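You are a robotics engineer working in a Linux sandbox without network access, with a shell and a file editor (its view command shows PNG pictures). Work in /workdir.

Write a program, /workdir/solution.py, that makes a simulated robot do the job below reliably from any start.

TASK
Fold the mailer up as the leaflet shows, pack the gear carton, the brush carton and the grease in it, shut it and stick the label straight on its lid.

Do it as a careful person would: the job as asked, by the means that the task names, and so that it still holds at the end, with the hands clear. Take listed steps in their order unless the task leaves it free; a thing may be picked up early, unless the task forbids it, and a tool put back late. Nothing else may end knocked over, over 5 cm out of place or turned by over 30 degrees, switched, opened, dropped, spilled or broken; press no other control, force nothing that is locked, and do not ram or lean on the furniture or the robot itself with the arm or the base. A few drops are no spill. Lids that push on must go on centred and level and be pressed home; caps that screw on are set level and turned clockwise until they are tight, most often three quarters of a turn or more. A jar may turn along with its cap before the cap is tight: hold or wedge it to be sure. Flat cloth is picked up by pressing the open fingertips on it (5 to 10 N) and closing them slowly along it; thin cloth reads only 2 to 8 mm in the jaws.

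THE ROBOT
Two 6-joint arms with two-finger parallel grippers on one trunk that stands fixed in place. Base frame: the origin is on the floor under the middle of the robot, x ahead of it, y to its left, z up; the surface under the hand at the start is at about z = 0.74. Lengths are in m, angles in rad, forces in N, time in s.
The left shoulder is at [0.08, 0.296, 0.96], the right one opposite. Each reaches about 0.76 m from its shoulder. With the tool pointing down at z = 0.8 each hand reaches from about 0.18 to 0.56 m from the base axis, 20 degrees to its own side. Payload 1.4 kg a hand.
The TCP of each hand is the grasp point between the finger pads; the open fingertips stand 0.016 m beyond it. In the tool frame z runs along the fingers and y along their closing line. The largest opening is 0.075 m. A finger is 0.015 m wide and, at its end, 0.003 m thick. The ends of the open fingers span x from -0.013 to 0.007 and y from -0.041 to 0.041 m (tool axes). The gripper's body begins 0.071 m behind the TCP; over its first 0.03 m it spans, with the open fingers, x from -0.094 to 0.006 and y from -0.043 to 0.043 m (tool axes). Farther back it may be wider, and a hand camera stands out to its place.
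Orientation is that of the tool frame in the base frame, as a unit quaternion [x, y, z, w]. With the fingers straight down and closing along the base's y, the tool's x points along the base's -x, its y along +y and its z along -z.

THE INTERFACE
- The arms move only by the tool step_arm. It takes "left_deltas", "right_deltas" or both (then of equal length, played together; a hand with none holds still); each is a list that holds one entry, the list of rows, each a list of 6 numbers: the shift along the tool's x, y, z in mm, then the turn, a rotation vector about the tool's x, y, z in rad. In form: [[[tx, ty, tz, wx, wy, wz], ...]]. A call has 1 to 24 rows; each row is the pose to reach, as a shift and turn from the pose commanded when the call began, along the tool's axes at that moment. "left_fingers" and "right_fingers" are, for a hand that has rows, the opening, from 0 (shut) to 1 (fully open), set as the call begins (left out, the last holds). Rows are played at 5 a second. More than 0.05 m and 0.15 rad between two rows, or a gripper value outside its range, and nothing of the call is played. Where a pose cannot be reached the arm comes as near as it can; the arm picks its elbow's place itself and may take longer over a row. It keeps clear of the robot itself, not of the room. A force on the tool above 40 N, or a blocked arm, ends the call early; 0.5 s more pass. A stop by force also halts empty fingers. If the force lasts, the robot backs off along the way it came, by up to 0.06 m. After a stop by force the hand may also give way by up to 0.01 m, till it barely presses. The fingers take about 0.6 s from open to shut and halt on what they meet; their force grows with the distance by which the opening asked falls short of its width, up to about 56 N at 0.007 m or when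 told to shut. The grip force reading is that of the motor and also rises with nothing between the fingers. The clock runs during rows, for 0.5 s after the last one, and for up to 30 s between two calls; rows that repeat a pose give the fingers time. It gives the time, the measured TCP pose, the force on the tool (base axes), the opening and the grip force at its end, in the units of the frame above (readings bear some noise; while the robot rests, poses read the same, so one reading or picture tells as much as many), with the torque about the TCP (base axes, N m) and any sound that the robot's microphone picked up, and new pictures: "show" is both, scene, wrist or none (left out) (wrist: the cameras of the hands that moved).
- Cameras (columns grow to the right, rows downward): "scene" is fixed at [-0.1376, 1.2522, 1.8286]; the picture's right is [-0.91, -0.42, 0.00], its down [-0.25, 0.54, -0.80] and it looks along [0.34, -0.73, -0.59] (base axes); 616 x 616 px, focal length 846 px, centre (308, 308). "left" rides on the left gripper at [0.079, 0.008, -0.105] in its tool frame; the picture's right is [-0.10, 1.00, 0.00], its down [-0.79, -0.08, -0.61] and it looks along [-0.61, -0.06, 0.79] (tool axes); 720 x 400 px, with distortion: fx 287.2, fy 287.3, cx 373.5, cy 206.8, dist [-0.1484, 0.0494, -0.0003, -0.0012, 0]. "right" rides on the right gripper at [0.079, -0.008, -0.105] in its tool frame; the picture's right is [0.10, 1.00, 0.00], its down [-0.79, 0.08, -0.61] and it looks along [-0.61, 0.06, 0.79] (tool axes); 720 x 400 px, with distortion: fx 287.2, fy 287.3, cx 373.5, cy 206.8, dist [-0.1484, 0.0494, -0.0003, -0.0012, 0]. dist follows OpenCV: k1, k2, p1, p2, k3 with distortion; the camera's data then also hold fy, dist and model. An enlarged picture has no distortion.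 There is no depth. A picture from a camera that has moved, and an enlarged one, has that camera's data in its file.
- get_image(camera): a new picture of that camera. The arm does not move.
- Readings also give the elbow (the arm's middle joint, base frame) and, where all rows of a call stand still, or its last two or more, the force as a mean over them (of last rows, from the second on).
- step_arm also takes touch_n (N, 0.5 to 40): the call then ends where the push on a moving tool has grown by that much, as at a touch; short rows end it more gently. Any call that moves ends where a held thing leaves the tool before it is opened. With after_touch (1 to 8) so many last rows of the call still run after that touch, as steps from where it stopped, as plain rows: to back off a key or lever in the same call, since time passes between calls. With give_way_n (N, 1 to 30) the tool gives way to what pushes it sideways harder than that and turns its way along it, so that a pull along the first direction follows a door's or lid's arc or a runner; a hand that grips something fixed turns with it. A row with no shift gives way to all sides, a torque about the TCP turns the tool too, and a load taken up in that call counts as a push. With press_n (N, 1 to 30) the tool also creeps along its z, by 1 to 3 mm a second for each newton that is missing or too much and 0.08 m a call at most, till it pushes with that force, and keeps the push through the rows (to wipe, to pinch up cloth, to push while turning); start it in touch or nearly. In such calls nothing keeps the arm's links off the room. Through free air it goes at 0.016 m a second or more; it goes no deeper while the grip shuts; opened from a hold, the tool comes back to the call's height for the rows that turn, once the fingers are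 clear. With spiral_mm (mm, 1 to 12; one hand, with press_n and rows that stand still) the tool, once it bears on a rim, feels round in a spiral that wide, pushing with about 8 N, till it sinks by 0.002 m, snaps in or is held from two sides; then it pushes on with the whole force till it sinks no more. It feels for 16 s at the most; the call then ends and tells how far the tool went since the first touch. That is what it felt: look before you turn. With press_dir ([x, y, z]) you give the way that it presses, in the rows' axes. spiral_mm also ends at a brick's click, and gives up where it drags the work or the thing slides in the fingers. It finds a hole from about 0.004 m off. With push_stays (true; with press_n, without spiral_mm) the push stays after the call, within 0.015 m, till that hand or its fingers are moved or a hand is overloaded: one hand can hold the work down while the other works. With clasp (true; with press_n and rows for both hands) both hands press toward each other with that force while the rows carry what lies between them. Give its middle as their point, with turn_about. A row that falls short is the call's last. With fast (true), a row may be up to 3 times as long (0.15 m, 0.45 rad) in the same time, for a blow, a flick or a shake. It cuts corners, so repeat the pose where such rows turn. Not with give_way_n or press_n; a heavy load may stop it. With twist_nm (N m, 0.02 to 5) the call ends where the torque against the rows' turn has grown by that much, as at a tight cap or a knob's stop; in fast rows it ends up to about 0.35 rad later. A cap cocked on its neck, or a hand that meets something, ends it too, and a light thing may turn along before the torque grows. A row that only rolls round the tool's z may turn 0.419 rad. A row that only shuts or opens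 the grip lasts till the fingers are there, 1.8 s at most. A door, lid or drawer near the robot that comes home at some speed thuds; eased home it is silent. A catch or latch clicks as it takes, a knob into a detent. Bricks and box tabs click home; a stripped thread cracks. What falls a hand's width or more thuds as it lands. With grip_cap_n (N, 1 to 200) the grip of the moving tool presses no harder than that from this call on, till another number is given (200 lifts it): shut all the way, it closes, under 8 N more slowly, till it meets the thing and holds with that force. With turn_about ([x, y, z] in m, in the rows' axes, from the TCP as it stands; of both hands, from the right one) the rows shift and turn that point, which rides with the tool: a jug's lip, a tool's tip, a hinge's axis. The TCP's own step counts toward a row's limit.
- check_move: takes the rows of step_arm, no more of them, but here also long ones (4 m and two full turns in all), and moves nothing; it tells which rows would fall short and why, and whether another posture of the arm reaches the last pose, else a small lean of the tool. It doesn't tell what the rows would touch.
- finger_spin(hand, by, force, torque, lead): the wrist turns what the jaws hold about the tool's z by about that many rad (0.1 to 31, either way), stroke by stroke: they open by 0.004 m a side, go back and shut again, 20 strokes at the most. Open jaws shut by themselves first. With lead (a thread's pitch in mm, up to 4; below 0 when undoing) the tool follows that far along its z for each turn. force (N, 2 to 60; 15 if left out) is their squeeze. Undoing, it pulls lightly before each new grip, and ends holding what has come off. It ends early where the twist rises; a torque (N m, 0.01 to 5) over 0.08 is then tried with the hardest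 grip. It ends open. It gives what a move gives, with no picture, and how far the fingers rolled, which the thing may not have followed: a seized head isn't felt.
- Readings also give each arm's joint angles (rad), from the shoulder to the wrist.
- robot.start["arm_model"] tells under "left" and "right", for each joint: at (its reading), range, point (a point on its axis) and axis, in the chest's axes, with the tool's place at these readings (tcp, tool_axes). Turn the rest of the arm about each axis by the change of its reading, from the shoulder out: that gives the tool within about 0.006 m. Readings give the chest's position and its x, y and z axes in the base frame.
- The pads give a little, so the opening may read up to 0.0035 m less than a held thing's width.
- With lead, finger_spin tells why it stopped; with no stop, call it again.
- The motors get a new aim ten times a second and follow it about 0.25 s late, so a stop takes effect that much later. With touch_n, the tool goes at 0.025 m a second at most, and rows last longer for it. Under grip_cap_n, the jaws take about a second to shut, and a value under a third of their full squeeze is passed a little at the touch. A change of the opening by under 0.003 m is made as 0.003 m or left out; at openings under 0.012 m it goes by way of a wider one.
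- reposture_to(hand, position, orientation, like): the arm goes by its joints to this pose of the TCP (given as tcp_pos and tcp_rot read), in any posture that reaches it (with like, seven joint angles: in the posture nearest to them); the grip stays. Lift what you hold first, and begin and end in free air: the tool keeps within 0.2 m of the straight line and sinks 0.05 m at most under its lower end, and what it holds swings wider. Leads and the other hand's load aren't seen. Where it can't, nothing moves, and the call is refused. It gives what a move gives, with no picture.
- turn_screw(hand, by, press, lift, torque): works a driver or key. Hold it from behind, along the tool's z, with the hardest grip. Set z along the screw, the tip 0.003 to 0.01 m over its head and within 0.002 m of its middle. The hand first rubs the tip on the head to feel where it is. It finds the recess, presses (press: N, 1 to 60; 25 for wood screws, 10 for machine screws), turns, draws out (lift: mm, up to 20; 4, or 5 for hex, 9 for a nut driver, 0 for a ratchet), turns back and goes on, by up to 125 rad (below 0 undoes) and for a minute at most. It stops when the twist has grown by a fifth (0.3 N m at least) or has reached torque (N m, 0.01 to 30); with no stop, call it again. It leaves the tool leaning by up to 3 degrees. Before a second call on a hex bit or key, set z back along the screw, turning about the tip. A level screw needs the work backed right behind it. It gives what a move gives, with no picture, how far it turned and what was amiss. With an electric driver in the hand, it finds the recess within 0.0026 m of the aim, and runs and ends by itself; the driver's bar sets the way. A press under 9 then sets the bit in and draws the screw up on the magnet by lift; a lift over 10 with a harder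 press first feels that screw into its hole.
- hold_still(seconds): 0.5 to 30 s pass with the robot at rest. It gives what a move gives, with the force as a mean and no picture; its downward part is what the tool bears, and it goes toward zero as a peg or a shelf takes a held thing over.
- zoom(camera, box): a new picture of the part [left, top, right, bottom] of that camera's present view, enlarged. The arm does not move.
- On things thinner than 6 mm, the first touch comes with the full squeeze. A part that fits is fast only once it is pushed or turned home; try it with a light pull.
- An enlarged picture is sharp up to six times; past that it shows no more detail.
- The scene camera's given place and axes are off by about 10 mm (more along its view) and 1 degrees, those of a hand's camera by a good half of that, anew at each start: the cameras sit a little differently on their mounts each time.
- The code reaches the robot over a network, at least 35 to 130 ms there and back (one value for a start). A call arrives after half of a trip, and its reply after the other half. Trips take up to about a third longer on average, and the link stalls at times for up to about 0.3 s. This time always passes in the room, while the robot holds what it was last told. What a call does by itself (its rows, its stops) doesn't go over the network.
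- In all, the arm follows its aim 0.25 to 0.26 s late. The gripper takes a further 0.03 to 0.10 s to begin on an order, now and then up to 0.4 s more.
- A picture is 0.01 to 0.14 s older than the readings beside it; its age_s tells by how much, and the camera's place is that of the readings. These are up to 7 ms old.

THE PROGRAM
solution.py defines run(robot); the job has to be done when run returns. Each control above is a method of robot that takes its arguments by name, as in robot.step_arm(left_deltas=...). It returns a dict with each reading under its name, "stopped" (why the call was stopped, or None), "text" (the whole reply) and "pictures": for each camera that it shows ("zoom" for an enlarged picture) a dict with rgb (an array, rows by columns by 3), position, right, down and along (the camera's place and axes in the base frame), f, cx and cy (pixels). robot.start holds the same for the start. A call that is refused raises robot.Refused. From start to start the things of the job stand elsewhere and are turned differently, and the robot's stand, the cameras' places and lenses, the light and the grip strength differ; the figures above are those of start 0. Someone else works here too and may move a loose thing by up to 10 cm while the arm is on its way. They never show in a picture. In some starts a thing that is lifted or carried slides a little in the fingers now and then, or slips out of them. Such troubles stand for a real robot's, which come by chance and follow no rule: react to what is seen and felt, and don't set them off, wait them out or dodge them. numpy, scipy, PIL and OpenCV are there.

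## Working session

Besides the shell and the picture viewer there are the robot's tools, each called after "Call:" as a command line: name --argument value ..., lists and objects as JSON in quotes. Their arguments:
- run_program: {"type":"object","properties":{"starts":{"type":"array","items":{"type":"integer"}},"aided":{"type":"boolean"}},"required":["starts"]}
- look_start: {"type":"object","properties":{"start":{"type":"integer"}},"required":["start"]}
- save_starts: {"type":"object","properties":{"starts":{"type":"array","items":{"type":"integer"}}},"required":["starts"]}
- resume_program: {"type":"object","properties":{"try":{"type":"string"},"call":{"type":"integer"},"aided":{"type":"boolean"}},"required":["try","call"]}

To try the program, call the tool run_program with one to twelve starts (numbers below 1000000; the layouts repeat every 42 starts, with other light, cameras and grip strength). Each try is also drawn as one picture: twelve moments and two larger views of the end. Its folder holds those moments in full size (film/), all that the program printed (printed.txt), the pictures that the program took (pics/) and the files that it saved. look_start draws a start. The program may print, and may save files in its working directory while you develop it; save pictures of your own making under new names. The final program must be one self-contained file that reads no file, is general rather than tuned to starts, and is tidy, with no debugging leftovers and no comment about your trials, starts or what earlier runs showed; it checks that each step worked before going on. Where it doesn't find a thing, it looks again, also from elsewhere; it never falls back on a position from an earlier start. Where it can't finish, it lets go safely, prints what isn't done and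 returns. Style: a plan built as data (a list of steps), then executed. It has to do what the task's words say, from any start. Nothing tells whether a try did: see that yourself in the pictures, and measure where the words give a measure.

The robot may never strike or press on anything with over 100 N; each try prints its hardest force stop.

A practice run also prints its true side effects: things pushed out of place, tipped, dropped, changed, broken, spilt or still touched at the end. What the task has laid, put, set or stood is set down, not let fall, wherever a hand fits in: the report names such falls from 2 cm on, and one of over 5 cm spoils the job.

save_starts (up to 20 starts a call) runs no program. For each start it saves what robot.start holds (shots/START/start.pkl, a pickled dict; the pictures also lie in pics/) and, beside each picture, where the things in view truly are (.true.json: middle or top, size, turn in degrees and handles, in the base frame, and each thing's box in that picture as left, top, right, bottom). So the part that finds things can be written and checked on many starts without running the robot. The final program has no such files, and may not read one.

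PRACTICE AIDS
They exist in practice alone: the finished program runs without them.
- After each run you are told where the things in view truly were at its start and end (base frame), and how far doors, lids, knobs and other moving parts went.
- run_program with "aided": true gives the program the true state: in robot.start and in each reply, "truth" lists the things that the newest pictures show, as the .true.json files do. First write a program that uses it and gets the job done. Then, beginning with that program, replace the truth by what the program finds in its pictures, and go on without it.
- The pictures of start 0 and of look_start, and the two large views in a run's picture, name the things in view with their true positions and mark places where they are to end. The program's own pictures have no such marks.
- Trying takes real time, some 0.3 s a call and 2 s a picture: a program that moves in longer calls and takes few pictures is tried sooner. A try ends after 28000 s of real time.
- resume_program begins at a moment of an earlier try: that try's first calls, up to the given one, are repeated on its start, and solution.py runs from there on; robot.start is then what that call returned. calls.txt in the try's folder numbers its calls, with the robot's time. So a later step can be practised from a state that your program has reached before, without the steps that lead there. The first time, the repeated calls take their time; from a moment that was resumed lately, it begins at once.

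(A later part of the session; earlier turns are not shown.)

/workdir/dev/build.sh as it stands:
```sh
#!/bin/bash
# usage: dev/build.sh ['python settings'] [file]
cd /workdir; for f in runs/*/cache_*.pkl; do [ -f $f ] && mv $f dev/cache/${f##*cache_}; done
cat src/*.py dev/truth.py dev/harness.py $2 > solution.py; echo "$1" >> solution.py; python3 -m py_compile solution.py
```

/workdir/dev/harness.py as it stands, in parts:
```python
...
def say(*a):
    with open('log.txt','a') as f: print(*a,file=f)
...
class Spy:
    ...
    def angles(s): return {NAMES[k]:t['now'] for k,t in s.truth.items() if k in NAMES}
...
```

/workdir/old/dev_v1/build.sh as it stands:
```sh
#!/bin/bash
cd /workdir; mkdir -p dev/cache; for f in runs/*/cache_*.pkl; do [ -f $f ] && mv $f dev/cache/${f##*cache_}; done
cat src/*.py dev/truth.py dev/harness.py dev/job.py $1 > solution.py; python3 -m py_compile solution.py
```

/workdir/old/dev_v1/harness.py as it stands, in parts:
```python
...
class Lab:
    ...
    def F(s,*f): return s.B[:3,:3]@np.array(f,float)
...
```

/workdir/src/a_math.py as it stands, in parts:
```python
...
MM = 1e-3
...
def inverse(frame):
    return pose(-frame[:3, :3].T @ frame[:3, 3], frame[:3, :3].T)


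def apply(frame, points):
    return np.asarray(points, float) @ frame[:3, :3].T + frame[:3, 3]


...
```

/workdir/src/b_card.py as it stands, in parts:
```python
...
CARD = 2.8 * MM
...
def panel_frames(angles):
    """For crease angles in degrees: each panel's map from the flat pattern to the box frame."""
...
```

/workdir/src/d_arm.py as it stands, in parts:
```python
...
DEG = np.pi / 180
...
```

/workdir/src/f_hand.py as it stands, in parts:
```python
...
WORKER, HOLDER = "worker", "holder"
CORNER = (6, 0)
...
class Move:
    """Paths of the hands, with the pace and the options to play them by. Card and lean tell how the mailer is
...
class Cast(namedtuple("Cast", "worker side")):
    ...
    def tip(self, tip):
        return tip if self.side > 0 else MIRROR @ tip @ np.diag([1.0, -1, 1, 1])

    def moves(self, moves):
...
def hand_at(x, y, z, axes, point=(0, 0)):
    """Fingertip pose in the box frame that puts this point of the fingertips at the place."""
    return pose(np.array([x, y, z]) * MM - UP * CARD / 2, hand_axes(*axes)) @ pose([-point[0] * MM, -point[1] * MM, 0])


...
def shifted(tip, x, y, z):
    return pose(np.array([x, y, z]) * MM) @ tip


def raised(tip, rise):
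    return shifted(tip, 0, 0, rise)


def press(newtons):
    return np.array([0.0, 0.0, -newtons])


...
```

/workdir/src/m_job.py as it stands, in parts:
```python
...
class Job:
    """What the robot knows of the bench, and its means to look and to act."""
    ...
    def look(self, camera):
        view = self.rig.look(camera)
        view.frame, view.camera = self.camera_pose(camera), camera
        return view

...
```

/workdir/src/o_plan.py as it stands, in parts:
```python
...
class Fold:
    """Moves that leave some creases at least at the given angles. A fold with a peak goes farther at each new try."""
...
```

```bash
cd /workdir; for s in 1 4 0 2; do echo == $s; grep -n -A14 "do lift_front" runs/063_start$s/log.txt | head -24; done; ls runs/063_start4 runs/063_start4/film; cat runs/063_start4/calls.txt | head -40
```

```text
== 1
26:  do lift_front_moves  L-1 Pin try 0 12
27-     . 15 L [-16 -126 10] m[-0 1 0] F[-0 -0 0] w0.0  box[-0.0 0.0 -0.0]
28-     . 16 L [-19 -116 3] m[2 -1 0] F[0 4 -2] w0.0  box[-0.1 0.2 -0.0]
29-     . 17 L [-14 -84 29] m[-3 -31 -9] F[-1 -0 1] w0.0  box[-0.1 0.2 -0.0]
30-     . 18 L [-21 -80 50] m[4 -5 5] F[-0 -0 0] w0.0  box[-0.1 0.2 -0.0]
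31-     . 20 L [-17 -125 81] m[-0 0 1] F[-0 -0 0] w0.0  box[-0.1 0.3 -0.1]
32-   measure [22, 23, 24] [371 -55 -31] moved[-0.1 0.3 -0.1] front=1
33:  do lift_front_moves  L-1 Pin try 1 24
34-     . 26 L [-17 -126 10] m[0 1 1] F[-0 -0 1] w0.0  box[0.0 0.0 -0.0]
35-     . 27 L [-20 -116 2] m[3 -1 1] F[1 4 -1] w0.0  box[0.1 -0.1 0.1]
36-     . 28 L [-17 -82 31] m[0 -32 -8] F[-0 -0 1] w0.0  box[-0.0 0.1 -0.1]
37-     . 29 L [-22 -79 51] m[5 -2 6] F[-0 -0 0] w0.0  box[-0.0 0.1 -0.1]
38-     . 31 L [-17 -125 81] m[0 0 1] F[-0 -0 1] w0.0  box[0.0 0.0 -0.0]
39-   measure [33, 34, 35] [371 -55 -31] moved[-0.0 0.1 -0.1] front=1
40:  do lift_front_moves  L-1 Pin try 2 35
41-     . 37 L [-16 -125 10] m[-0 1 1] F[-0 -0 1] w0.0  box[0.0 -0.1 0.1]
42-     . 38 L [-19 -116 3] m[2 -1 1] F[1 4 -1] w0.0  box[-0.1 0.2 -0.1]
43-     . 39 L [-17 -83 32] m[-0 -31 -8] F[-0 -0 0] w0.0  box[-0.1 0.2 -0.1]
44-     . 40 L [-22 -78 50] m[5 2 9] F[-0 -0 0] w0.0  box[-0.2 0.3 0.0]
45-     . 42 L [-17 -125 81] m[0 0 1] F[-0 0 0] w0.0  box[-0.2 0.4 -0.1]
46-   measure [44, 45, 46] [371 -55 -31] moved[-0.2 0.4 -0.1] front=1
47-!!!! Setback at 'raise the front wall': the card doesn't stay as it should
48-  let go 46
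49-   measure [52, 53] [371 -55 -31] moved[0.1 -0.1 0.0] front=1 back=0 lid=-0 tuck=-0 rfe=0 rbe=0 ro=0 rt=-0 ri=-0 rw=0 lfe=-0 lbe=0 lo=0 lt=-0 li=-0 lw=0
== 4
26:  do lift_front_moves  L-1 Pin try 0 12
27-     . 15 L [-17 -126 11] m[-0 2 0] F[0 0 -0] w0.0  box[0.2 0.4 0.2]
28-     . 16 L [-26 -124 -4] m[10 8 6] F[0 5 -1] w0.0  box[0.2 0.5 0.1]
29-     . 17 L [-17 -94 23] m[0 -20 -2] F[-0 0 1] w0.0  box[0.2 0.5 0.1]
30-     . 18 L [-27 -80 48] m[10 -6 7] F[0 0 -1] w0.0  box[0.2 0.5 0.1]
31-     . 20 L [-17 -125 82] m[1 1 -0] F[0 0 -0] w0.0  box[0.2 0.4 0.2]
32-   measure [22, 23, 24] [419 16 18] moved[0.2 0.5 0.1] front=0
33:  do lift_front_moves  L-1 Pin try 1 24
34-     . 26 L [-17 -126 13] m[0 1 -2] F[1 0 -2] w0.0  box[-0.1 -0.1 0.1]
35-     . 27 L [-25 -125 -4] m[8 8 7] F[0 5 -0] w0.0  box[0.0 0.0 0.0]
36-     . 28 L [-16 -94 25] m[-0 -20 -3] F[-0 0 0] w0.0  box[0.0 0.0 0.0]
37-     . 29 L [-29 -77 48] m[12 -4 9] F[0 0 -1] w0.0  box[0.0 0.0 0.0]
38-     . 31 L [-17 -125 82] m[0 0 0] F[0 0 -0] w0.0  box[-0.1 -0.1 0.1]
39-   measure [33, 34, 35] [419 16 18] moved[-0.1 -0.1 0.1] front=0
40:  do lift_front_moves  L-1 Pin try 2 35
41-     . 37 L [-16 -125 10] m[-1 1 1] F[-1 -0 1] w0.0  box[0.0 0.0 -0.0]
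42-     . 38 L [-27 -125 -5] m[10 9 8] F[0 5 0] w0.0  box[0.1 0.1 -0.1]
43-     . 39 L [-18 -92 25] m[1 -21 -1] F[-1 -0 1] w0.0  box[0.1 0.1 -0.1]
44-     . 40 L [-30 -76 48] m[13 -1 11] F[0 0 -1] w0.0  box[0.1 0.1 -0.1]
45-     . 42 L [-17 -125 82] m[0 0 0] F[0 -0 -0] w0.0  box[0.0 0.0 -0.0]
46-   measure [44, 45, 46] [419 16 18] moved[0.1 0.1 -0.1] front=0
47-!!!! Setback at 'raise the front wall': the card doesn't stay as it should
48-  let go 46
49-   measure [52, 53] [419 16 18] moved[0.0 -0.0 0.0] front=0 back=0 lid=-0 tuck=0 rfe=-0 rbe=0 ro=0 rt=-0 ri=-0 rw=0 lfe=-0 lbe=0 lo=0 lt=-0 li=-0 lw=0
== 0
50:  do lift_front_moves  L-1 Pin try 0 37
51-     . 39 L [-18 -126 9] m[1 1 2] F[-1 -0 2] w0.0  box[0.0 0.0 0.0]
52-     . 40 L [-13 -86 12] m[-4 -31 -9] F[0 0 0] w0.0  box[-0.1 0.1 -0.1]
53-     . 41 L [-12 -83 30] m[-4 -31 -9] F[-1 -1 1] w0.0  box[-0.1 0.1 -0.1]
54-     . 42 L [-23 -80 50] m[6 -5 5] F[-0 -0 0] w0.0  box[-0.1 0.1 -0.1]
55-     . 44 L [-18 -125 81] m[1 0 1] F[0 -0 0] w0.0  box[0.0 0.0 0.0]
56-   measure [46, 47, 48] [373 2 -15] moved[-0.1 0.1 -0.1] front=-0
57:  do lift_front_moves  L-1 Pin try 1 48
58-     . 50 L [-17 -125 11] m[-0 0 0] F[-0 -0 0] w0.0  box[0.1 -0.1 0.1]
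59-     . 51 L [-19 -115 4] m[3 -2 -1] F[1 4 -3] w0.0  box[0.2 0.0 -0.1]
60-     . 52 L [-13 -84 32] m[-4 -30 -10] F[-1 -0 0] w0.0  box[0.2 0.0 -0.1]
61-     . 53 L [-24 -78 50] m[7 -3 7] F[-0 -1 1] w0.0  box[0.2 0.0 -0.1]
62-     . 55 L [-17 -125 81] m[0 1 1] F[-0 -0 1] w0.0  box[0.3 0.1 -0.2]
63-   measure [57, 58, 59] [373 2 -15] moved[0.2 0.0 -0.1] front=1
64:  do lift_front_moves  L-1 Pin try 2 59
65-     . 61 L [-17 -126 10] m[1 1 0] F[-0 -0 1] w0.0  box[0.1 0.0 -0.0]
66-     . 62 L [-19 -115 2] m[2 -2 1] F[-0 3 -0] w0.0  box[0.0 0.0 0.0]
67-     . 63 L [-12 -85 32] m[-4 -28 -8] F[-1 -0 1] w0.0  box[0.0 0.0 0.0]
68-     . 64 L [-23 -77 51] m[7 1 8] F[-0 -0 1] w0.0  box[0.0 0.0 0.0]
69-     . 66 L [-18 -124 81] m[1 -1 1] F[-0 0 0] w0.0  box[0.1 0.0 -0.0]
70-   measure [68, 69, 70] [373 2 -15] moved[0.0 0.0 0.0] front=1
71-!!!! Setback at 'raise the front wall': the card doesn't stay as it should
72-  let go 70
73-   measure [76, 77] [374 2 -15] moved[-0.1 0.1 -0.0] front=1 back=0 lid=-0 tuck=-0 rfe=0 rbe=0 ro=0 rt=-0 ri=-0 rw=0 lfe=-0 lbe=0 lo=0 lt=-0 li=-0 lw=0
== 2
26:  do lift_front_moves  L-1 Pin try 0 11
27-     . 14 L [-14 -127 13] m[-3 2 -2] F[0 0 -1] w0.0  box[0.1 0.0 -0.0]
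28-     . 15 L [-18 -115 4] m[1 -2 -1] F[0 4 -2] w0.0  box[0.0 0.0 -0.0]
29-     . 16 L [-14 -85 29] m[-3 -29 -8] F[-1 0 0] w0.0  box[0.0 0.0 -0.0]
30-     . 17 L [-23 -81 48] m[7 -5 7] F[0 0 -0] w0.0  box[0.0 0.0 -0.0]
31-     . 19 L [-17 -124 81] m[0 -1 0] F[0 0 -0] w0.0  box[0.1 0.0 -0.0]
32-   measure [21, 22, 23] [355 -137 -34] moved[0.0 0.0 -0.0] front=-0
33:  do lift_front_moves  L-1 Pin try 1 23
34-     . 25 L [-17 -124 10] m[0 -1 0] F[0 0 -0] w0.0  box[0.0 0.0 -0.0]
35-     . 26 L [-18 -83 14] m[1 -34 -11] F[0 1 -1] w0.0  box[0.2 0.1 -0.1]
36-     . 27 L [-17 -82 30] m[1 -31 -8] F[-0 -0 1] w0.0  box[0.2 0.1 -0.1]
37-     . 28 L [-23 -79 47] m[6 -3 10] F[-0 -0 1] w0.0  box[0.2 0.1 -0.1]
38-     . 30 L [-17 -125 81] m[1 0 0] F[-0 -0 0] w0.0  box[0.1 0.0 -0.0]
39-   measure [32, 33, 34] [355 -138 -34] moved[0.2 0.1 -0.1] front=0
40:  do lift_front_moves  L-1 Pin try 2 34
41-     . 36 L [-16 -125 12] m[-0 -0 -2] F[0 0 -1] w0.0  box[0.1 0.2 -0.2]
42-     . 37 L [-19 -115 3] m[2 -2 -1] F[0 4 -2] w0.0  box[0.3 0.2 0.0]
43-     . 38 L [-16 -84 32] m[-1 -29 -8] F[-0 0 -0] w0.0  box[0.3 0.2 0.0]
44-     . 39 L [-24 -76 48] m[7 -0 10] F[0 0 -0] w0.0  box[0.3 0.2 0.0]
45-     . 41 L [-15 -124 80] m[-2 -1 1] F[-0 0 0] w0.0  box[0.3 0.2 -0.0]
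46-   measure [43, 44, 45] [355 -138 -34] moved[0.3 0.2 -0.0] front=1
47-!!!! Setback at 'raise the front wall': the card doesn't stay as it should
48-  let go 45
49-   measure [52, 53] [355 -138 -34] moved[0.2 0.1 0.1] front=1 back=0 lid=-0 tuck=0 rfe=0 rbe=0 ro=0 rt=-0 ri=-0 rw=0 lfe=-0 lbe=0 lo=0 lt=-0 li=-0 lw=0
runs/063_start4:
calls.txt
ck_3.pkl
film
film.png
log.txt
pics
printed.txt
records.pkl
solution.py

runs/063_start4/film:
00_0s.png
01_37s.png
02_50s.png
03_69s.png
04_89s.png
05_110s.png
06_128s.png
07_151s.png
08_179s.png
09_214s.png
10_239s.png
11_277s.png
1 2.9 s step_arm
2 7.3 s step_arm
3 7.3 s get_image
4 36.6 s step_arm
5 40.3 s step_arm
6 40.4 s get_image
7 40.5 s zoom
8 42.0 s step_arm
9 43.0 s step_arm
10 44.1 s step_arm
11 45.3 s step_arm
12 46.5 s step_arm
13 49.8 s step_arm
14 52.8 s step_arm
15 54.4 s step_arm
16 56.5 s step_arm
17 58.9 s step_arm
18 61.7 s step_arm
19 63.3 s hold_still
20 66.7 s step_arm
21 68.9 s step_arm
22 69.0 s get_image
23 69.0 s zoom
24 69.1 s get_image
25 71.1 s step_arm
26 72.7 s step_arm
27 74.8 s step_arm
28 77.2 s step_arm
29 80.0 s step_arm
30 81.5 s hold_still
31 84.9 s step_arm
32 89.2 s step_arm
33 89.2 s get_image
34 89.3 s zoom
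35 89.4 s get_image
36 93.4 s step_arm
37 95.0 s step_arm
38 97.2 s step_arm
39 99.5 s step_arm
40 103.3 s step_arm
```

```bash
cd /workdir; head -28 runs/063_start4/log.txt; grep -h "^edge" runs/063_start*/log.txt; cat src/h_rehearse.py | head -90
```

```text
gauge [0.5 1.7 0.1]
edge 0.293 leaflet [821 -46 84] [0.15 0.44 0.3 ] pinch Pinch(cast=Cast(worker='right', side=1), slope=40, skew=0)
## raise the front wall | call 3 t 7 pics 1 cpu 1 real 8
   route 24.1s from [418 16 18]
        raise the front wall           L-1 Pin [418 16 18] 25 
        lift the back wall             L-1 WallPinch [378 -24 3] 29 ['L-1 WallPinch 3']
        raise the back wall            L-1 Pin [378 -24 3] 34 
        turn in the right ears         R+1 WallPinch [398 -4 -19] 22 ['R+1 WallPinch 4']
        turn in the left ears          L-1 WallPinch [418 -84 11] 21 ['L-1 WallPinch 5']
        roll and lock the left wall    L-1 WallPinch [418 -84 11] 24 
        roll and lock the right wall   R+1 WallPinch [378 -104 18] 23 ['R+1 WallPinch 3']
        pack the three items           L-1 - [378 -104 18] 19 
        turn in the lid's right wing   R+1 TuckPinch [378 -64 3] 33 ['L-1 WallPinch 3']
        turn in the lid's left wing    L-1 TuckPinch [378 -64 3] 26 
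        lower the lid                  L-1 - [378 -64 3] 41 
        tuck the flap in               L-1 Backstop [378 -64 3] 35 
        press the lid home             L-1 - [378 -64 3] 41 
        stick the label on             R+1 - [378 -64 3] 39 
  take L-1 Pin 3
   measure [6, 7] [418 16 18] moved[-0.2 -0.1 -0.1] 
     . 8 R [24 29 16] m[1 0 -1] F[0 0 -0] w44.4  box[0.0 0.0 -0.0]
     . 9 R [25 29 7] m[-0 -0 -1] F[-0 0 -0] w44.4  box[0.0 0.0 -0.0]
     . 10 R [25 28 5] m[0 1 1] F[0 0 -5] w44.4  box[0.0 0.0 -0.0]
     . 11 R [25 28 5] m[1 1 1] F[0 -0 -9] w44.0  box[0.0 0.0 -0.0]
     . 12 R [25 28 5] m[0 1 2] F[0 -0 -15] w44.0  box[0.0 0.0 -0.0]
  do lift_front_moves  L-1 Pin try 0 12
     . 15 L [-17 -126 11] m[-0 2 0] F[0 0 -0] w0.0  box[0.2 0.4 0.2]
     . 16 L [-26 -124 -4] m[10 8 6] F[0 5 -1] w0.0  box[0.2 0.5 0.1]
edge 0.242 leaflet [752 21 90] [0.15 0.45 0.3 ] pinch Pinch(cast=Cast(worker='right', side=-1), slope=40, skew=0)
edge 0.248 leaflet [795 -58 88] [0.15 0.44 0.3 ] pinch Pinch(cast=Cast(worker='right', side=-1), slope=40, skew=0)
edge 0.293 leaflet [825 66 92] [0.15 0.44 0.3 ] pinch Pinch(cast=Cast(worker='right', side=1), slope=40, skew=0)
edge 0.194 leaflet [725 -7 87] [0.15 0.44 0.3 ] pinch Pinch(cast=Cast(worker='right', side=-1), slope=50, skew=-15)
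edge 0.242 leaflet [754 170 102] [0.15 0.45 0.3 ] pinch Pinch(cast=Cast(worker='right', side=1), slope=40, skew=0)
edge 0.194 leaflet [747 -78 89] [0.15 0.44 0.3 ] pinch Pinch(cast=Cast(worker='right', side=-1), slope=40, skew=0)
edge 0.293 leaflet [821 -46 84] [0.15 0.44 0.3 ] pinch Pinch(cast=Cast(worker='right', side=1), slope=40, skew=0)
edge 0.239 leaflet [768 -100 87] [0.15 0.44 0.3 ] pinch Pinch(cast=Cast(worker='right', side=-1), slope=40, skew=-15)
edge 0.197 leaflet [748 15 90] [0.15 0.44 0.3 ] pinch Pinch(cast=Cast(worker='right', side=1), slope=40, skew=0)
edge 0.197 leaflet [739 -50 90] [0.15 0.44 0.3 ] pinch Pinch(cast=Cast(worker='right', side=1), slope=40, skew=0)
edge 0.293 leaflet [811 -33 86] [0.15 0.45 0.3 ] pinch Pinch(cast=Cast(worker='right', side=1), slope=40, skew=0)


# ---------------------------------------------------------------- rehearsing moves
# A margin is the least clearance (m) that moves keep from everything, joints' ends included; below 0 they can't be made.

AMPLE = 0.022
FLOOR_CORNERS = np.array([(x, y, 0) for x in (-80, 80) for y in (-52, 52)]) * MM


def _card_points(spacing=6.0):
    points = {}
    for name, (*_, outline) in PANELS.items():
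        low, high = np.min(outline, 0), np.max(outline, 0)
        grid = np.mgrid[low[0] + 3:high[0]:spacing, low[1] + 3:high[1]:spacing].reshape(2, -1).T
        flat = np.vstack([grid[_inside(outline, grid)], outline, _edge_samples(outline, 4.0)[0]])
        points[name] = np.c_[flat, np.zeros(len(flat))] * MM
    return points


CARD_POINTS = _card_points()


def card_blocks(angles, box=np.eye(4)):
    return [Block(box @ frame, CARD_POINTS[name].min(0) - UP * CARD / 2, CARD_POINTS[name].max(0) + UP * CARD / 2)
            for name, frame in panel_frames(angles).items()]


def penalty(margin):
    return np.where(margin > 0, (1 - np.minimum(margin, AMPLE) / AMPLE) ** 2, np.inf)


class Thing:
    """Something on the bench, with its frame in the middle of its underside."""

    def __init__(self, frame, size):
        self.frame, self.size = frame, np.array(size)

    @property
    def block(self):
        return Block(self.frame, self.size * [-0.5, -0.5, 0], self.size * [0.5, 0.5, 1])

    @property
    def outline(self):
        corners = np.array([(-1, -1), (1, -1), (1, 1), (-1, 1)]) * self.size[:2] / 2
        points = np.vstack([corners, _edge_samples(corners, 0.015)[0]])
        return apply(self.frame, np.c_[points, np.zeros(len(points))])


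class Room:
    """The arms and what stands round them."""

    def __init__(self, arms):
        self.arms = arms
        self.edge, self.leaflet, self.feeder, self.label, self.items = 0.0, None, None, None, {}
        self.box, self.angles = None, {name: 0.0 for name in CREASES}

    @property
    def blocks(self):
        blocks = TRUNK + ([self.feeder.block] if self.feeder else [])
        if self.leaflet:
            depth, length, height = self.leaflet.size
            foot = self.leaflet.frame @ pose([-depth / 2, 0, 0], turn([0, 20 * DEG, 0]))
            blocks = blocks + [Block(foot, (0, -length / 2, 0), (depth, length / 2, height))]
        return blocks

    @property
    def loose_blocks(self):
        card = card_blocks(self.angles, self.box) if self.box is not None else []
        return [block for block in card if block.top > BENCH + 0.008] + [item.block for item in self.items.values()]

    def gaps(self, balls):
        """How clear of the room an arm stands; the fingers may come down to the bench."""
        above = (balls[:, :ARM_BALLS + len(PALM), 2] - balls[:, :ARM_BALLS + len(PALM), 3]).min(1) - BENCH + 0.008
        return np.minimum(least_gaps(self.blocks, balls[:, 2:]), above)

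    def postures(self, name, tips):
        """Joints for fingertip poses, with their margin to the joints' ends."""
        arm = self.arms[name]
        q = arm.linkage.joints(tips)
        return q, 0.15 * (arm.linkage.leeway(q - arm.errors[:6]) - 0.07)


class Rehearsal:
    """Moves laid out as snapshots, to be tried with the box at many places at once."""
    CELL, HALF = 0.003, 130

    def __init__(self, moves, angles=None, support=FLOOR_CORNERS):
        self.shots, self.support, self.fields, self.start = [], [support], {}, angles
        tips, widths, lean = {}, {}, np.eye(4)
        for move in moves:
```

View /workdir/runs/063_start4/film/02_50s.png

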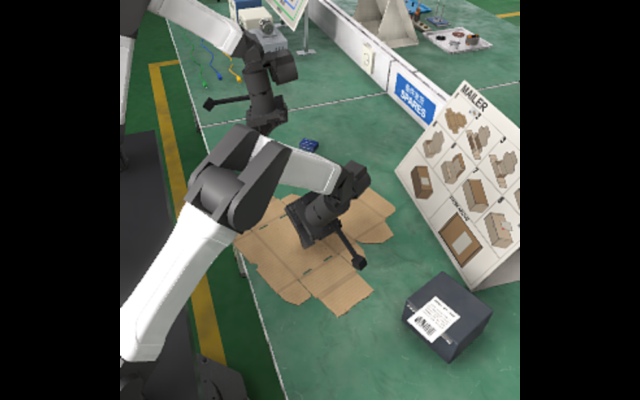

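```bash
cd /workdir; cat > dev/e4.py <<'EOF'

def edge_experiment(job,grip):
    cast=grip.cast; name=cast.worker; arm=job.rig.arms[name]; room=job.room
    def play(*m): job.play(cast.moves(list(m)))
    Job.verify=lambda j,n,m,t,p:None
    def state():
        B=room.box; loc=cast.tip(inverse(B)@arm.tip); c=apply(loc,[PT[0]*MM,PT[1]*MM,0])*1e3+[0,0,1.4]; F=B[:3,:3].T@arm.force
        return f"{SPY.angles()['front']:.1f}@{c[1]:.0f},{c[2]:.1f}/{F[1]:.1f}"
    global PT
    for stance,width,N in VARIANTS:
        PT=(6,-2.5) if width==0 else (6,-width/2)
        a0=SPY.angles()['front']
        def on_edge(angle,force=0.0,up=0):
            frame=panel_frames({'front':angle})['front']
            x,y,z=apply(frame,[0.022,-0.1139,-CARD/2])/MM
            return hand_at(x,y,z+1.4+up,stance,PT),force*frame[:3,1]
        up=0 if width==0 else 3*np.sin(-stance[2]*DEG)*np.cos(stance[1]*DEG)
        first=shifted(on_edge(0,0,up)[0],0,-5,0); edge,push=on_edge(0,N,up)
        try:
            play(Move({WORKER:[raised(first,50),raised(first,8)]},fingers={WORKER:width*MM}))
            play(Move({WORKER:[first,(first,press(2)),(edge,press(1.5)),(edge,push+press(1.0))]},0.004))
            text=[state()]
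            play(Move({WORKER:(edge,push)},0.004)); text.append(state())
            for angle in (1,2,3,4,6,8,11,14,18,22,27,32):
                play(Move({WORKER:on_edge(angle,N,up)},0.002)); text.append(state())
                if SPY.angles()['front']<angle-8: break
            say(stance,width,N,' '.join(text))
            if VIEW: job.look(name)
            t=cast.tip(inverse(room.box)@arm.tip); last=on_edge(angle,0,up)[0]
            play(Move({WORKER:[last,shifted(last,0,-15,0),shifted(last,0,-15,40)]},0.01))
            if SPY.angles()['front']>1.5:
                top=hand_at(22,-108,2.8,(90,30,0),CORNER)
                for k in range(1): play(Move({WORKER:[raised(top,50),raised(top,15),top,(top,press(3)),top,raised(top,40)]},0.01,{WORKER:0.0}))
                say('  flattened to',SPY.angles()['front'])
        except Failed as e: say(stance,width,N,'failed',e)
VIEW=False
VARIANTS=[((90,30,-5),0,2.0),((90,30,-15),40,2.0),((90,30,-25),40,2.0),((90,15,-15),40,3.0),((90,30,-8),40,3.0),((90,30,5),0,3.0),((90,30,-15),0,2.0),((90,30,-15),40,4.0)]
def _perform(s,job,grip,attempt):
    edge_experiment(job,grip); raise KeyboardInterrupt
Fold.perform=_perform
EOF
dev/build.sh "CACHE=True; SETBACKS=[1]; REAL_LIMIT=900; SAVE=False" dev/e4.py
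```

```text
(no output)
```

Call:
run_program --starts '[1,2]' --aided true

```text
start 1: the program ran to its end; ended at 134 s after 68 calls; force stops 1, the hardest at 40 N; side effects: none; picture: runs/064_start1/film.png
truly, at the start (base frame, m): mailer middle [0.366, -0.053, 0.741], turned -121.0 degrees; gear carton middle [0.502, 0.267, 0.75], turned 29.0 degrees; mailer inside top [0.37, -0.055, 0.743], turned -121.0 degrees; brush carton middle [0.294, 0.13, 0.749], turned -148.0 degrees; grease middle [0.346, 0.217, 0.75], turned -118.0 degrees; label middle [0.562, -0.386, 0.815], turned -77.0 degrees; mailer left front ear middle [0.353, 0.089, 0.741], turned to -0.0 degrees (shut 90.0, open 0.0); mailer left inner wall middle [0.462, 0.108, 0.741], turned to 0.0 degrees (shut 90.0, open 0.0); mailer left wall top middle [0.445, 0.08, 0.741], turned to 0.0 degrees (shut 90.0, open 0.0); mailer left outer wall middle [0.429, 0.053, 0.741], turned to -0.0 degrees (shut 90.0, open 0.0); mailer right outer wall middle [0.304, -0.158, 0.741], turned to -0.0 degrees (shut 90.0, open 0.0); mailer right front ear middle [0.235, -0.108, 0.741], turned to -0.0 degrees (shut 90.0, open 0.0); mailer right wall top middle [0.287, -0.186, 0.741], turned to 0.0 degrees (shut 90.0, open 0.0); mailer front wall middle [0.293, -0.009, 0.741], turned to 0.0 degrees (shut 90.0, open 0.0); mailer right back ear middle [0.38, -0.194, 0.741], turned to 0.0 degrees (shut 90.0, open 0.0); mailer right inner wall middle [0.271, -0.213, 0.741], turned to 0.0 degrees (shut 90.0, open 0.0)
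truly, at the end (base frame, m): mailer middle [0.367, -0.053, 0.742], turned -121.0 degrees; gear carton middle [0.502, 0.267, 0.75], turned 29.0 degrees; mailer inside top [0.37, -0.055, 0.743], turned -121.0 degrees; brush carton middle [0.294, 0.13, 0.749], turned -148.0 degrees; grease middle [0.346, 0.217, 0.75], turned -118.0 degrees; label middle [0.562, -0.386, 0.815], turned -77.0 degrees; mailer front wall middle [0.294, -0.009, 0.742], turned to 1.1 degrees (shut 90.0, open 0.0); mailer back wall middle [0.44, -0.096, 0.742], turned to 0.0 degrees (shut 90.0, open 0.0); mailer right outer wall middle [0.304, -0.158, 0.742], turned to 0.1 degrees (shut 90.0, open 0.0); mailer right back ear middle [0.38, -0.194, 0.742], turned to 0.0 degrees (shut 90.0, open 0.0); mailer left front ear middle [0.353, 0.089, 0.742], turned to -0.0 degrees (shut 90.0, open 0.0); mailer right wall top middle [0.287, -0.185, 0.742], turned to -0.0 degrees (shut 90.0, open 0.0); mailer right front ear middle [0.236, -0.108, 0.742], turned to 0.0 degrees (shut 90.0, open 0.0); mailer lid middle [0.512, -0.139, 0.742], turned to -0.0 degrees (shut 90.0, open 0.0); mailer right inner wall middle [0.271, -0.213, 0.742], turned to -0.0 degrees (shut 90.0, open 0.0); mailer right lid wing middle [0.46, -0.229, 0.742], turned to 0.0 degrees (shut 90.0, open 0.0)
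truly, parts that move: mailer left front ear turns from 90 (shut) to 0 (open) degrees: -0 at the start, -0 to -0 on the way, -0 at the end; mailer left inner wall turns from 90 (shut) to 0 (open) degrees: 0 at the start, 0 to 0 on the way, 0 at the end; mailer left wall top turns from 90 (shut) to 0 (open) degrees: 0 at the start, 0 to 0 on the way, 0 at the end; mailer left outer wall turns from 90 (shut) to 0 (open) degrees: -0 at the start, -0 to -0 on the way, 0 at the end; mailer right outer wall turns from 90 (shut) to 0 (open) degrees: -0 at the start, -0 to 0.1 on the way, 0.1 at the end; mailer right front ear turns from 90 (shut) to 0 (open) degrees: -0 at the start, -0 to -0 on the way, 0 at the end; mailer right wall top turns from 90 (shut) to 0 (open) degrees: 0 at the start, 0 to 0 on the way, -0 at the end; mailer front wall turns from 90 (shut) to 0 (open) degrees: 0 at the start, 0 to 3.9 on the way, 1.1 at the end

start 2: the program ran to its end; ended at 136 s after 68 calls; force stops 0; side effects: sp box is still touched; picture: runs/064_start2/film.png
truly, at the start (base frame, m): mailer middle [0.354, -0.139, 0.741], turned -124.0 degrees; gear carton middle [0.276, 0.179, 0.75], turned -32.0 degrees; mailer inside top [0.357, -0.141, 0.743], turned -124.0 degrees; brush carton middle [0.432, 0.213, 0.749], turned -96.0 degrees; grease middle [0.376, 0.137, 0.75], turned 58.0 degrees; label middle [0.272, -0.469, 0.815], turned -101.0 degrees; mailer right outer wall middle [0.285, -0.24, 0.741], turned to -0.0 degrees (shut 90.0, open 0.0); mailer right back ear middle [0.36, -0.281, 0.741], turned to 0.0 degrees (shut 90.0, open 0.0); mailer right wall top middle [0.267, -0.267, 0.741], turned to 0.0 degrees (shut 90.0, open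 0.0); mailer left front ear middle [0.348, 0.004, 0.741], turned to -0.0 degrees (shut 90.0, open 0.0); mailer back wall middle [0.425, -0.186, 0.741], turned to -0.0 degrees (shut 90.0, open 0.0); mailer right inner wall middle [0.25, -0.294, 0.741], turned to 0.0 degrees (shut 90.0, open 0.0); mailer right front ear middle [0.22, -0.187, 0.741], turned to -0.0 degrees (shut 90.0, open 0.0); mailer front wall middle [0.283, -0.091, 0.741], turned to 0.0 degrees (shut 90.0, open 0.0); mailer right lid wing middle [0.438, -0.319, 0.741], turned to 0.0 degrees (shut 90.0, open 0.0); mailer lid middle [0.494, -0.233, 0.741], turned to -0.0 degrees (shut 90.0, open 0.0)
truly, at the end (base frame, m): mailer middle [0.354, -0.139, 0.741], turned -124.0 degrees; gear carton middle [0.276, 0.179, 0.75], turned -32.0 degrees; mailer inside top [0.357, -0.141, 0.743], turned -124.0 degrees; brush carton middle [0.432, 0.213, 0.749], turned -96.0 degrees; grease middle [0.376, 0.137, 0.75], turned 58.0 degrees; label middle [0.272, -0.469, 0.815], turned -101.0 degrees; mailer front wall middle [0.283, -0.091, 0.742], turned to 0.9 degrees (shut 90.0, open 0.0); mailer back wall middle [0.425, -0.187, 0.741], turned to 0.0 degrees (shut 90.0, open 0.0); mailer right outer wall middle [0.286, -0.241, 0.742], turned to 0.0 degrees (shut 90.0, open 0.0); mailer right back ear middle [0.36, -0.281, 0.742], turned to 0.0 degrees (shut 90.0, open 0.0); mailer left front ear middle [0.348, 0.003, 0.742], turned to -0.0 degrees (shut 90.0, open 0.0); mailer right wall top middle [0.268, -0.267, 0.742], turned to -0.0 degrees (shut 90.0, open 0.0); mailer right front ear middle [0.22, -0.187, 0.742], turned to 0.0 degrees (shut 90.0, open 0.0); mailer lid middle [0.495, -0.234, 0.742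], turned to -0.0 degrees (shut 90.0, open 0.0); mailer right inner wall middle [0.25, -0.294, 0.742], turned to -0.0 degrees (shut 90.0, open 0.0); mailer right lid wing middle [0.438, -0.32, 0.742], turned to 0.0 degrees (shut 90.0, open 0.0)
truly, parts that move: mailer right outer wall turns from 90 (shut) to 0 (open) degrees: -0 at the start, -0 to -0 on the way, 0 at the end; mailer right back ear turns from 90 (shut) to 0 (open) degrees: 0 at the start, 0 to 0 on the way, 0 at the end; mailer right wall top turns from 90 (shut) to 0 (open) degrees: 0 at the start, 0 to 0 on the way, -0 at the end; mailer left front ear turns from 90 (shut) to 0 (open) degrees: -0 at the start, -0 to -0 on the way, -0 at the end; mailer back wall turns from 90 (shut) to 0 (open) degrees: -0 at the start, -0 to -0 on the way, 0 at the end; mailer right inner wall turns from 90 (shut) to 0 (open) degrees: 0 at the start, 0 to 0 on the way, -0 at the end; mailer right front ear turns from 90 (shut) to 0 (open) degrees: -0 at the start, -0 to -0 on the way, 0 at the end; mailer front wall turns from 90 (shut) to 0 (open) degrees: 0 at the start, 0 to 2.6 on the way, 0.9 at the end
```

```bash
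cd /workdir; for s in 1 2; do tail -n +26 runs/064_start$s/log.txt; done
```

```text
(90, 30, -5) 0 2.0 0.0@-113,-0.4/2.1 0.0@-113,-0.6/2.2 0.0@-113,-0.4/1.6 0.9@-113,0.3/1.4 2.0@-113,2.3/1.8 2.0@-113,2.9/1.5 1.4@-102,9.2/0.6 1.4@-98,12.2/0.1 1.4@-96,15.9/-0.3
   >> 28 left hand out of reach, approached as far as the arm can: row 3 (row 3: the arm would meet the robot's body; short by 0.
(90, 30, -15) 40 2.0 failed a hand fell short of its path
   >> 29 left hand out of reach, approached as far as the arm can: row 5 (row 5: the arm would meet the robot's body; short by 0.
(90, 30, -25) 40 2.0 failed a hand fell short of its path
   >> 31 left hand out of reach, approached as far as the arm can: row 2 (row 2: the arm would meet the robot's body; short by 0.
(90, 15, -15) 40 3.0 failed a hand fell short of its path
(90, 30, -8) 40 3.0 1.3@-121,-1.1/4.3 1.3@-122,-1.3/4.2 1.3@-121,-1.0/4.0 1.3@-121,-1.1/3.7 1.3@-121,-1.0/3.3 1.3@-121,-0.8/2.9 1.3@-120,0.9/2.7 1.3@-120,3.0/2.4 1.3@-98,16.6/0.3
(90, 30, 5) 0 3.0 0.9@-114,-1.1/2.9 0.9@-114,-1.1/3.0 0.9@-113,-0.9/2.7 0.9@-113,-0.9/2.6 1.0@-114,-0.4/2.5 1.9@-114,0.4/2.5 3.6@-113,1.9/2.4 3.9@-113,2.2/2.1 1.2@-91,14.8/0.4
(90, 30, -15) 0 2.0 1.1@-109,4.9/3.4 1.1@-96,8.1/-0.0 1.1@-96,8.0/-0.9 1.1@-96,9.0/-1.1 1.1@-95,11.0/-0.5 1.1@-95,10.9/-1.3 1.1@-96,12.7/-1.6 1.1@-97,13.7/-0.7 1.1@-98,16.2/-1.0
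   !! 68 stopped in row 4 (left hand): the force on the tool passed its limit at 40 N (the readings
(90, 30, -15) 40 4.0 failed stopped in row 4 (left hand): the force on the tool passed its limit at 40 N (the readings are from after the stop); the commanded pose is now the measured one
## end call 68 t 134 pics 3 cpu 36 real 170
(90, 30, -5) 0 2.0 0.0@-97,4.7/0.6 0.0@-95,5.9/0.6 0.0@-94,7.3/0.0 0.0@-94,10.2/0.5 0.0@-94,10.1/0.2 0.0@-94,11.4/-0.0 0.0@-95,12.3/0.0 0.0@-95,13.0/-0.2 0.0@-95,15.1/-0.4
   >> 27 left hand out of reach, approached as far as the arm can: row 3 (row 3: the arm would meet the robot's body; short by 0.
(90, 30, -15) 40 2.0 failed a hand fell short of its path
   >> 28 left hand out of reach, approached as far as the arm can: row 5 (row 5: the arm would meet the robot's body; short by 0.
(90, 30, -25) 40 2.0 failed a hand fell short of its path
   >> 30 left hand out of reach, approached as far as the arm can: row 2 (row 2: the arm would meet the robot's body; short by 0.
(90, 15, -15) 40 3.0 failed a hand fell short of its path
(90, 30, -8) 40 3.0 0.0@-94,8.4/0.7 0.0@-91,9.7/0.3 0.0@-87,11.9/-0.2 0.0@-87,12.2/-0.3 0.0@-88,12.5/-0.6 0.0@-87,15.2/-0.4 0.0@-87,17.5/-0.4 0.0@-88,19.1/-0.6 0.0@-90,18.8/-0.7
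(90, 30, 5) 0 3.0 -0.0@-113,-0.8/2.9 0.4@-113,0.2/3.0 2.0@-113,1.6/3.2 0.9@-113,0.5/2.8 0.9@-113,0.7/2.8 1.2@-113,0.8/2.8 2.5@-113,2.2/2.5 2.6@-113,2.2/2.3 1.0@-98,9.3/0.8
(90, 30, -15) 0 2.0 1.0@-102,4.5/0.3 1.0@-98,6.2/-0.3 0.9@-97,7.6/-0.6 0.9@-97,8.0/-0.8 0.9@-97,7.9/-1.3 0.9@-97,9.9/-0.9 0.9@-96,11.3/-1.5 0.9@-96,14.1/-1.3 0.9@-96,16.2/-1.6
   >> 68 left hand out of reach, approached as far as the arm can: row 3 (row 3: the arm would meet the robot's body; short by 0.
(90, 30, -15) 40 4.0 failed a hand fell short of its path
## end call 68 t 136 pics 3 cpu 40 real 175
```

```bash
cd /workdir; sed -n '/^class Linkage/,/^class Block/p' src/e_body.py; sed -n 90,159p src/h_rehearse.py; cat src/n_survey.py
```

```text
class Linkage:
    """An arm's kinematics in closed form. Places in the arm's upright plane are complex: out + i up."""

    def __init__(self, chain):
        tool, points, axes = chain.forward(LEVEL)
        self.signs = np.round([axes[0, 2], 1, 1, 1, axes[4, 2], axes[5, 0]])
        self.foot, self.low, self.high = points[0, :2], chain.low, chain.high
        plane = points[:, 0] - self.foot[0] + 1j * points[:, 2]
        self.shoulder, self.upper, self.fore = plane[1], plane[2] - plane[1], plane[3] - plane[2]
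        self.neck = plane[4].real - plane[3].real
        self.wrist = apply(inverse(tool @ TIP), [points[4, 0], points[5, 1], points[5, 2]])

    def joints(self, tips):
        """Joint angles for fingertip poses; nan where they are too far."""
        wrist = tips[:, :3, :3] @ self.wrist + tips[:, :3, 3]
        out = wrist[:, :2] - self.foot
        swing = np.arctan2(out[:, 1], out[:, 0])
        rest = turns(2, -swing) @ tips[:, :3, :3] @ LEVEL_TOOL.T
        dip = wrap(np.arctan2(-rest[:, 2, 0], rest[:, 0, 0]) - 1) + 1
        goal = np.hypot(*out.T) + 1j * wrist[:, 2] - self.neck * np.exp(-1j * dip) - self.shoulder
        cosine = (abs(goal) ** 2 - abs(self.upper) ** 2 - abs(self.fore) ** 2) / (2 * abs(self.upper * self.fore))
        elbow = np.arccos(np.where(abs(cosine) < 0.96, cosine, np.nan)) + np.angle(self.fore / self.upper)
        lift = np.angle(self.upper + self.fore * np.exp(-1j * elbow)) - np.angle(goal)
        return LEVEL + self.signs * np.c_[swing, lift, elbow, dip - lift - elbow, np.arcsin(rest[:, 1, 0].clip(-1, 1)),
                                          np.arctan2(-rest[:, 1, 2], rest[:, 1, 1])]

    def links(self, q):
        """Origins and axes of the upper arm, forearm, wrist and fingertips."""
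        swing, lift, elbow, bend, tilt, roll = ((q - LEVEL) * self.signs).T
        plane = turns(2, swing)
        dips = np.cumsum([lift, elbow, bend], 0)
        steps = [self.shoulder + 0 * lift] + [link * np.exp(-1j * dip) for link, dip in zip((self.upper, self.fore, self.neck), dips)]
        origins = [plane[:, :, 0] * at.real[:, None] + np.c_[np.tile(self.foot, (len(q), 1)), at.imag]
                   for at in np.cumsum(steps, 0)]
        axes = [plane @ turns(1, dip) for dip in dips]
        axes.append(axes[2] @ turns(2, tilt) @ turns(0, roll) @ LEVEL_TOOL)
        origins[3] = origins[3] - axes[3] @ self.wrist
        return list(zip(origins, axes))

    def tips(self, q):
        out = np.tile(np.eye(4), (len(q), 1, 1))
        out[:, :3, 3], out[:, :3, :3] = self.links(q)[3]
        return out

    def balls(self, q, hand, whole=False):
        """The arm with this hand as balls in the base frame: forearm and wrist first."""
        upper, fore, wrist, tip = self.links(q)
        parts = [placed(FOREARM, *fore), placed(WRIST, *wrist), placed(hand, *tip)]
        return np.concatenate(parts + ([placed(UPPER_ARM, *upper)] if whole else []), 1)

    def leeway(self, q):
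        return np.nan_to_num(np.minimum(q - self.low, self.high - q).min(-1), nan=-1.0)


class Block:
        for move in moves:
            count = max(len(path) for path in move.paths.values())
            widths, before, leant = {**widths, **move.fingers}, angles, lean
            angles, lean = angles and {**angles, **move.card}, lean if move.lean is None else move.lean
            for k in range(count):
                share = (k + 1) / count
                tips = {**tips, **{name: path[min(k, len(path) - 1)][0] for name, path in move.paths.items()}}
                if self.differs(tips, 0.008 if k == count - 1 else 0.025):
                    shape = angles and {name: before[name] + share * (angles[name] - before[name]) for name in angles}
                    self.shots.append((tips, widths, shape, blend(leant, lean, share)))
            self.support += [tip[:3, 3] for path in move.paths.values() for tip, push in path if tip[2, 3] < 0.01 and push[2] < -4]
        self.support, self.end = np.vstack(self.support), angles

    def differs(self, tips, least):
        last = self.shots[-1][0] if self.shots else {}
        return any(name not in last or np.abs(tip - last[name]).max(0) @ [0.04, 0.04, 0.04, 1] > least for name, tip in tips.items())

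    def margins(self, room, boxes):
        """The margins with the box frame at each of these poses, loose things aside."""
        margin = ((boxes[:, 0, :3] @ self.support.T).min(1) + boxes[:, 0, 3] - room.edge + 0.012) if self.end else np.ones(len(boxes))
        shots = [self.shots[k] for k in sorted(range(len(self.shots)), key=lambda k: k % 4)]
        tests = [partial(self.reach_margins, room, shot[0]) for shot in shots]
        tests += [partial(self.footprint_margins, thing) for thing in (room.feeder, room.leaflet) if thing and self.end]
        for test in tests + [partial(self.bulk_margins, room, *shot) for shot in shots]:
            alive = np.flatnonzero(margin > 0)
            if len(alive):
                margin[alive] = np.minimum(margin[alive], test(boxes[alive]))
        return margin

    @staticmethod
    def reach_margins(room, tips, boxes):
        return np.min([room.postures(name, boxes @ tip)[1] for name, tip in tips.items()], 0)

    @staticmethod
    def bulk_margins(room, tips, widths, shape, lean, boxes):
        blocks = [block for block in card_blocks(shape, lean) if block.top > 0.03] if shape else []
        gaps, arms = [], []
        for name, tip in tips.items():
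            linkage = room.arms[name].linkage
            balls = linkage.balls(linkage.joints(boxes @ tip), hand_balls(widths.get(name, 0.0)))
            wrist = balls[:, 4:ARM_BALLS].copy()
            wrist[..., :3] = (wrist[..., :3] - boxes[:, None, :3, 3]) @ boxes[:, :3, :3]
            gaps += [room.gaps(balls), least_gaps(blocks, wrist)]
            arms.append(balls[:, 3:])
        if len(arms) == 2:
            gaps += [ball_gaps(a[:, :ARM_BALLS - 3], b) for a, b in (arms, arms[::-1])]
        return np.min(gaps, 0)

    def footprint_margins(self, thing, boxes):
        """Margins between a thing on the bench and all that the card and the hands sweep at its height."""
        height = min(thing.size[2], 0.08) + 0.008
        key = round(height, 2)
        if key not in self.fields:
            free = np.ones((2 * self.HALF,) * 2, np.uint8)
            for tips, widths, shape, lean in self.shots:
                for name, frame in (panel_frames(shape) if shape else {}).items():
                    points = apply(lean @ frame, CARD_POINTS[name])
                    free[self.cells(*points[points[:, 2] < height, :2].T)] = 0
                for name, tip in tips.items():
                    balls = placed(hand_balls(widths.get(name, 0.0)), tip[None, :3, 3], tip[None, :3, :3])[0]
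                    balls = balls[balls[:, 2] - balls[:, 3] < height]
                    for row, column, radius in zip(*self.cells(*balls[:, :2].T), balls[:, 3] / self.CELL + 1.5):
                        cv2.circle(free, (int(column), int(row)), int(radius), 0, -1)
            free = cv2.morphologyEx(free, cv2.MORPH_OPEN, np.ones((3, 3), np.uint8))
            self.fields[key] = (cv2.distanceTransform(free, cv2.DIST_L2, 5) - 1.5) * self.CELL
        places = (thing.outline @ [1, 1j, 0] - (boxes[:, :2, 3] @ [1, 1j])[:, None]) * (boxes[:, 0, :2] @ [1, 1j])[:, None]
        return self.fields[key][self.cells(places.real, places.imag)].min(1)

    def cells(self, x, y):
        return tuple(np.clip(v / self.CELL + self.HALF + 0.5, 0, 2 * self.HALF - 1).astype(int) for v in (y, x))


# ---------------------------------------------------------------- getting to know the bench and the arms

def sight_blank(job, view, camera):
    """If a picture shows the flat blank, add it to the survey; returns how far from its known place it seemed."""
    survey = job.survey
    found = lock_on_blank(view, view.frame, survey.blank() if survey.places else None)
    if not found:
        return None
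    seen = view.frame @ inverse(found[0])
    if not survey.places:
        survey.new_place(seen)
    off = apart(seen, survey.blank())
    if camera == "scene" and off > 0.005 and any(sighting[0] == "scene" for sighting in survey.sightings):
        survey.new_place(seen)
    elif camera != "scene" and off > 0.02 and len(survey.sightings) > 3:
        sight_blank(job, job.look("scene"), "scene")
    survey.add(camera, *found)
    survey.solve()
    job.room.box = survey.blank()
    return off


def find_blank(job):
    """Find the flat blank in the first pictures, park the hands and look again."""
    views = {camera: View(picture) for camera, picture in job.rig.robot.start["pictures"].items()}
    for camera in ("scene",) + HANDS:
        sight_blank(job, views[camera], camera)
    job.pilot.ceiling = BENCH + 0.06
    for name in HANDS:
        job.park(name)
    job.rig.wait(0.5)
    sight_blank(job, job.look("scene"), "scene")
    for name in HANDS * 2:
        if job.room.box is None:
            sight_blank(job, job.look_at(name, [0.4, 0, BENCH] + _disc(400, 0), 0.3, 0.42), name)
    if job.room.box is None:
        raise Failed("the mailer is nowhere to be seen")
    sight_blank(job, job.zoom(job.card_points()), "scene")


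def note_limits(job, views):
    edge, leaflet = bench_limits(views)
    job.room.edge = edge or TRUNK[0].frame[0, 3] + TRUNK[0].half[0] + 0.02
    job.room.leaflet = leaflet or Thing(job.room.box @ flat_pose(0, 0, -heading(job.room.box)) @ pose([0.38, 0, 0]), (0.15, 0.7, 0.3))


def calibrate(job, name, pictures=12):
    """Look at the blank from the postures that tell most about an arm's errors; returns the pictures."""
    arm, random, count = job.rig.arms[name], job.pilot.random, 2500
    places = random.uniform([0.24, -0.08, 0.83], [0.52, 0.26, 0.90], (count, 3)) * [1, arm.side, 1]
    radials = np.degrees(np.arctan2(*(places[:, :2] - arm.linkage.foot).T[::-1]))
    stances = random.uniform([-100, 0, -140], [100, 50, 140], (count, 3)) + radials[:, None] * [1, 0, 1]
    tips = np.array([pose(place, tool_axes(*stance)) for place, stance in zip(places, stances)])
    tips = tips[in_wrist_view(tips @ arm.camera, apply(job.room.box, RIM_POINTS[::4])).mean(1) > 0.5]
    tips, postures = job.pilot.usable(name, tips, 0.025, 120)
    slopes = [arm.camera_model(q)[1] / np.array([6e-4] * 3 + [1.5e-3] * 3)[:, None] for q in postures]
    first, views, used = HANDS.index(name) * len(ERROR_MEAN), [], np.zeros(len(tips), bool)
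    while len(views) < pictures and used.sum() < min(len(tips), 2 * pictures):
        covariance = job.survey.covariance[first:, first:][:len(ERROR_MEAN), :len(ERROR_MEAN)]
        gains = np.array([np.linalg.slogdet(np.eye(6) + slope @ covariance @ slope.T)[1] for slope in slopes])
        k = (gains - 0.3 * job.pilot.effort(name, postures) - 99 * used).argmax()
        used[k] = True
        with suppress(Failed):
            job.fly(name, tips[k], 0.0, rest=2)
            view = job.look(name)
            if sight_blank(job, view, name) is not None:
                view.frame = job.camera_pose(name)
                views.append(view)
    job.park(name)
    return views


def get_ready(job):
    """Measure the bench, the arms' errors and the places of all things."""
    find_blank(job)
    note_limits(job, [job.look("scene")])
    views = [view for name in HANDS for view in calibrate(job, name)[-5:]]
    job.rig.wait(0.5)
    views.append(job.look("scene"))
    sight_blank(job, views[-1], "scene")
    note_limits(job, views)
    missing = [name for name in KINDS if not job.notice(name, views[-1])]
    for name in sorted(missing, key=lambda name: name != "label"):
        job.find(name)
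    job.pilot.ceiling = BENCH
```

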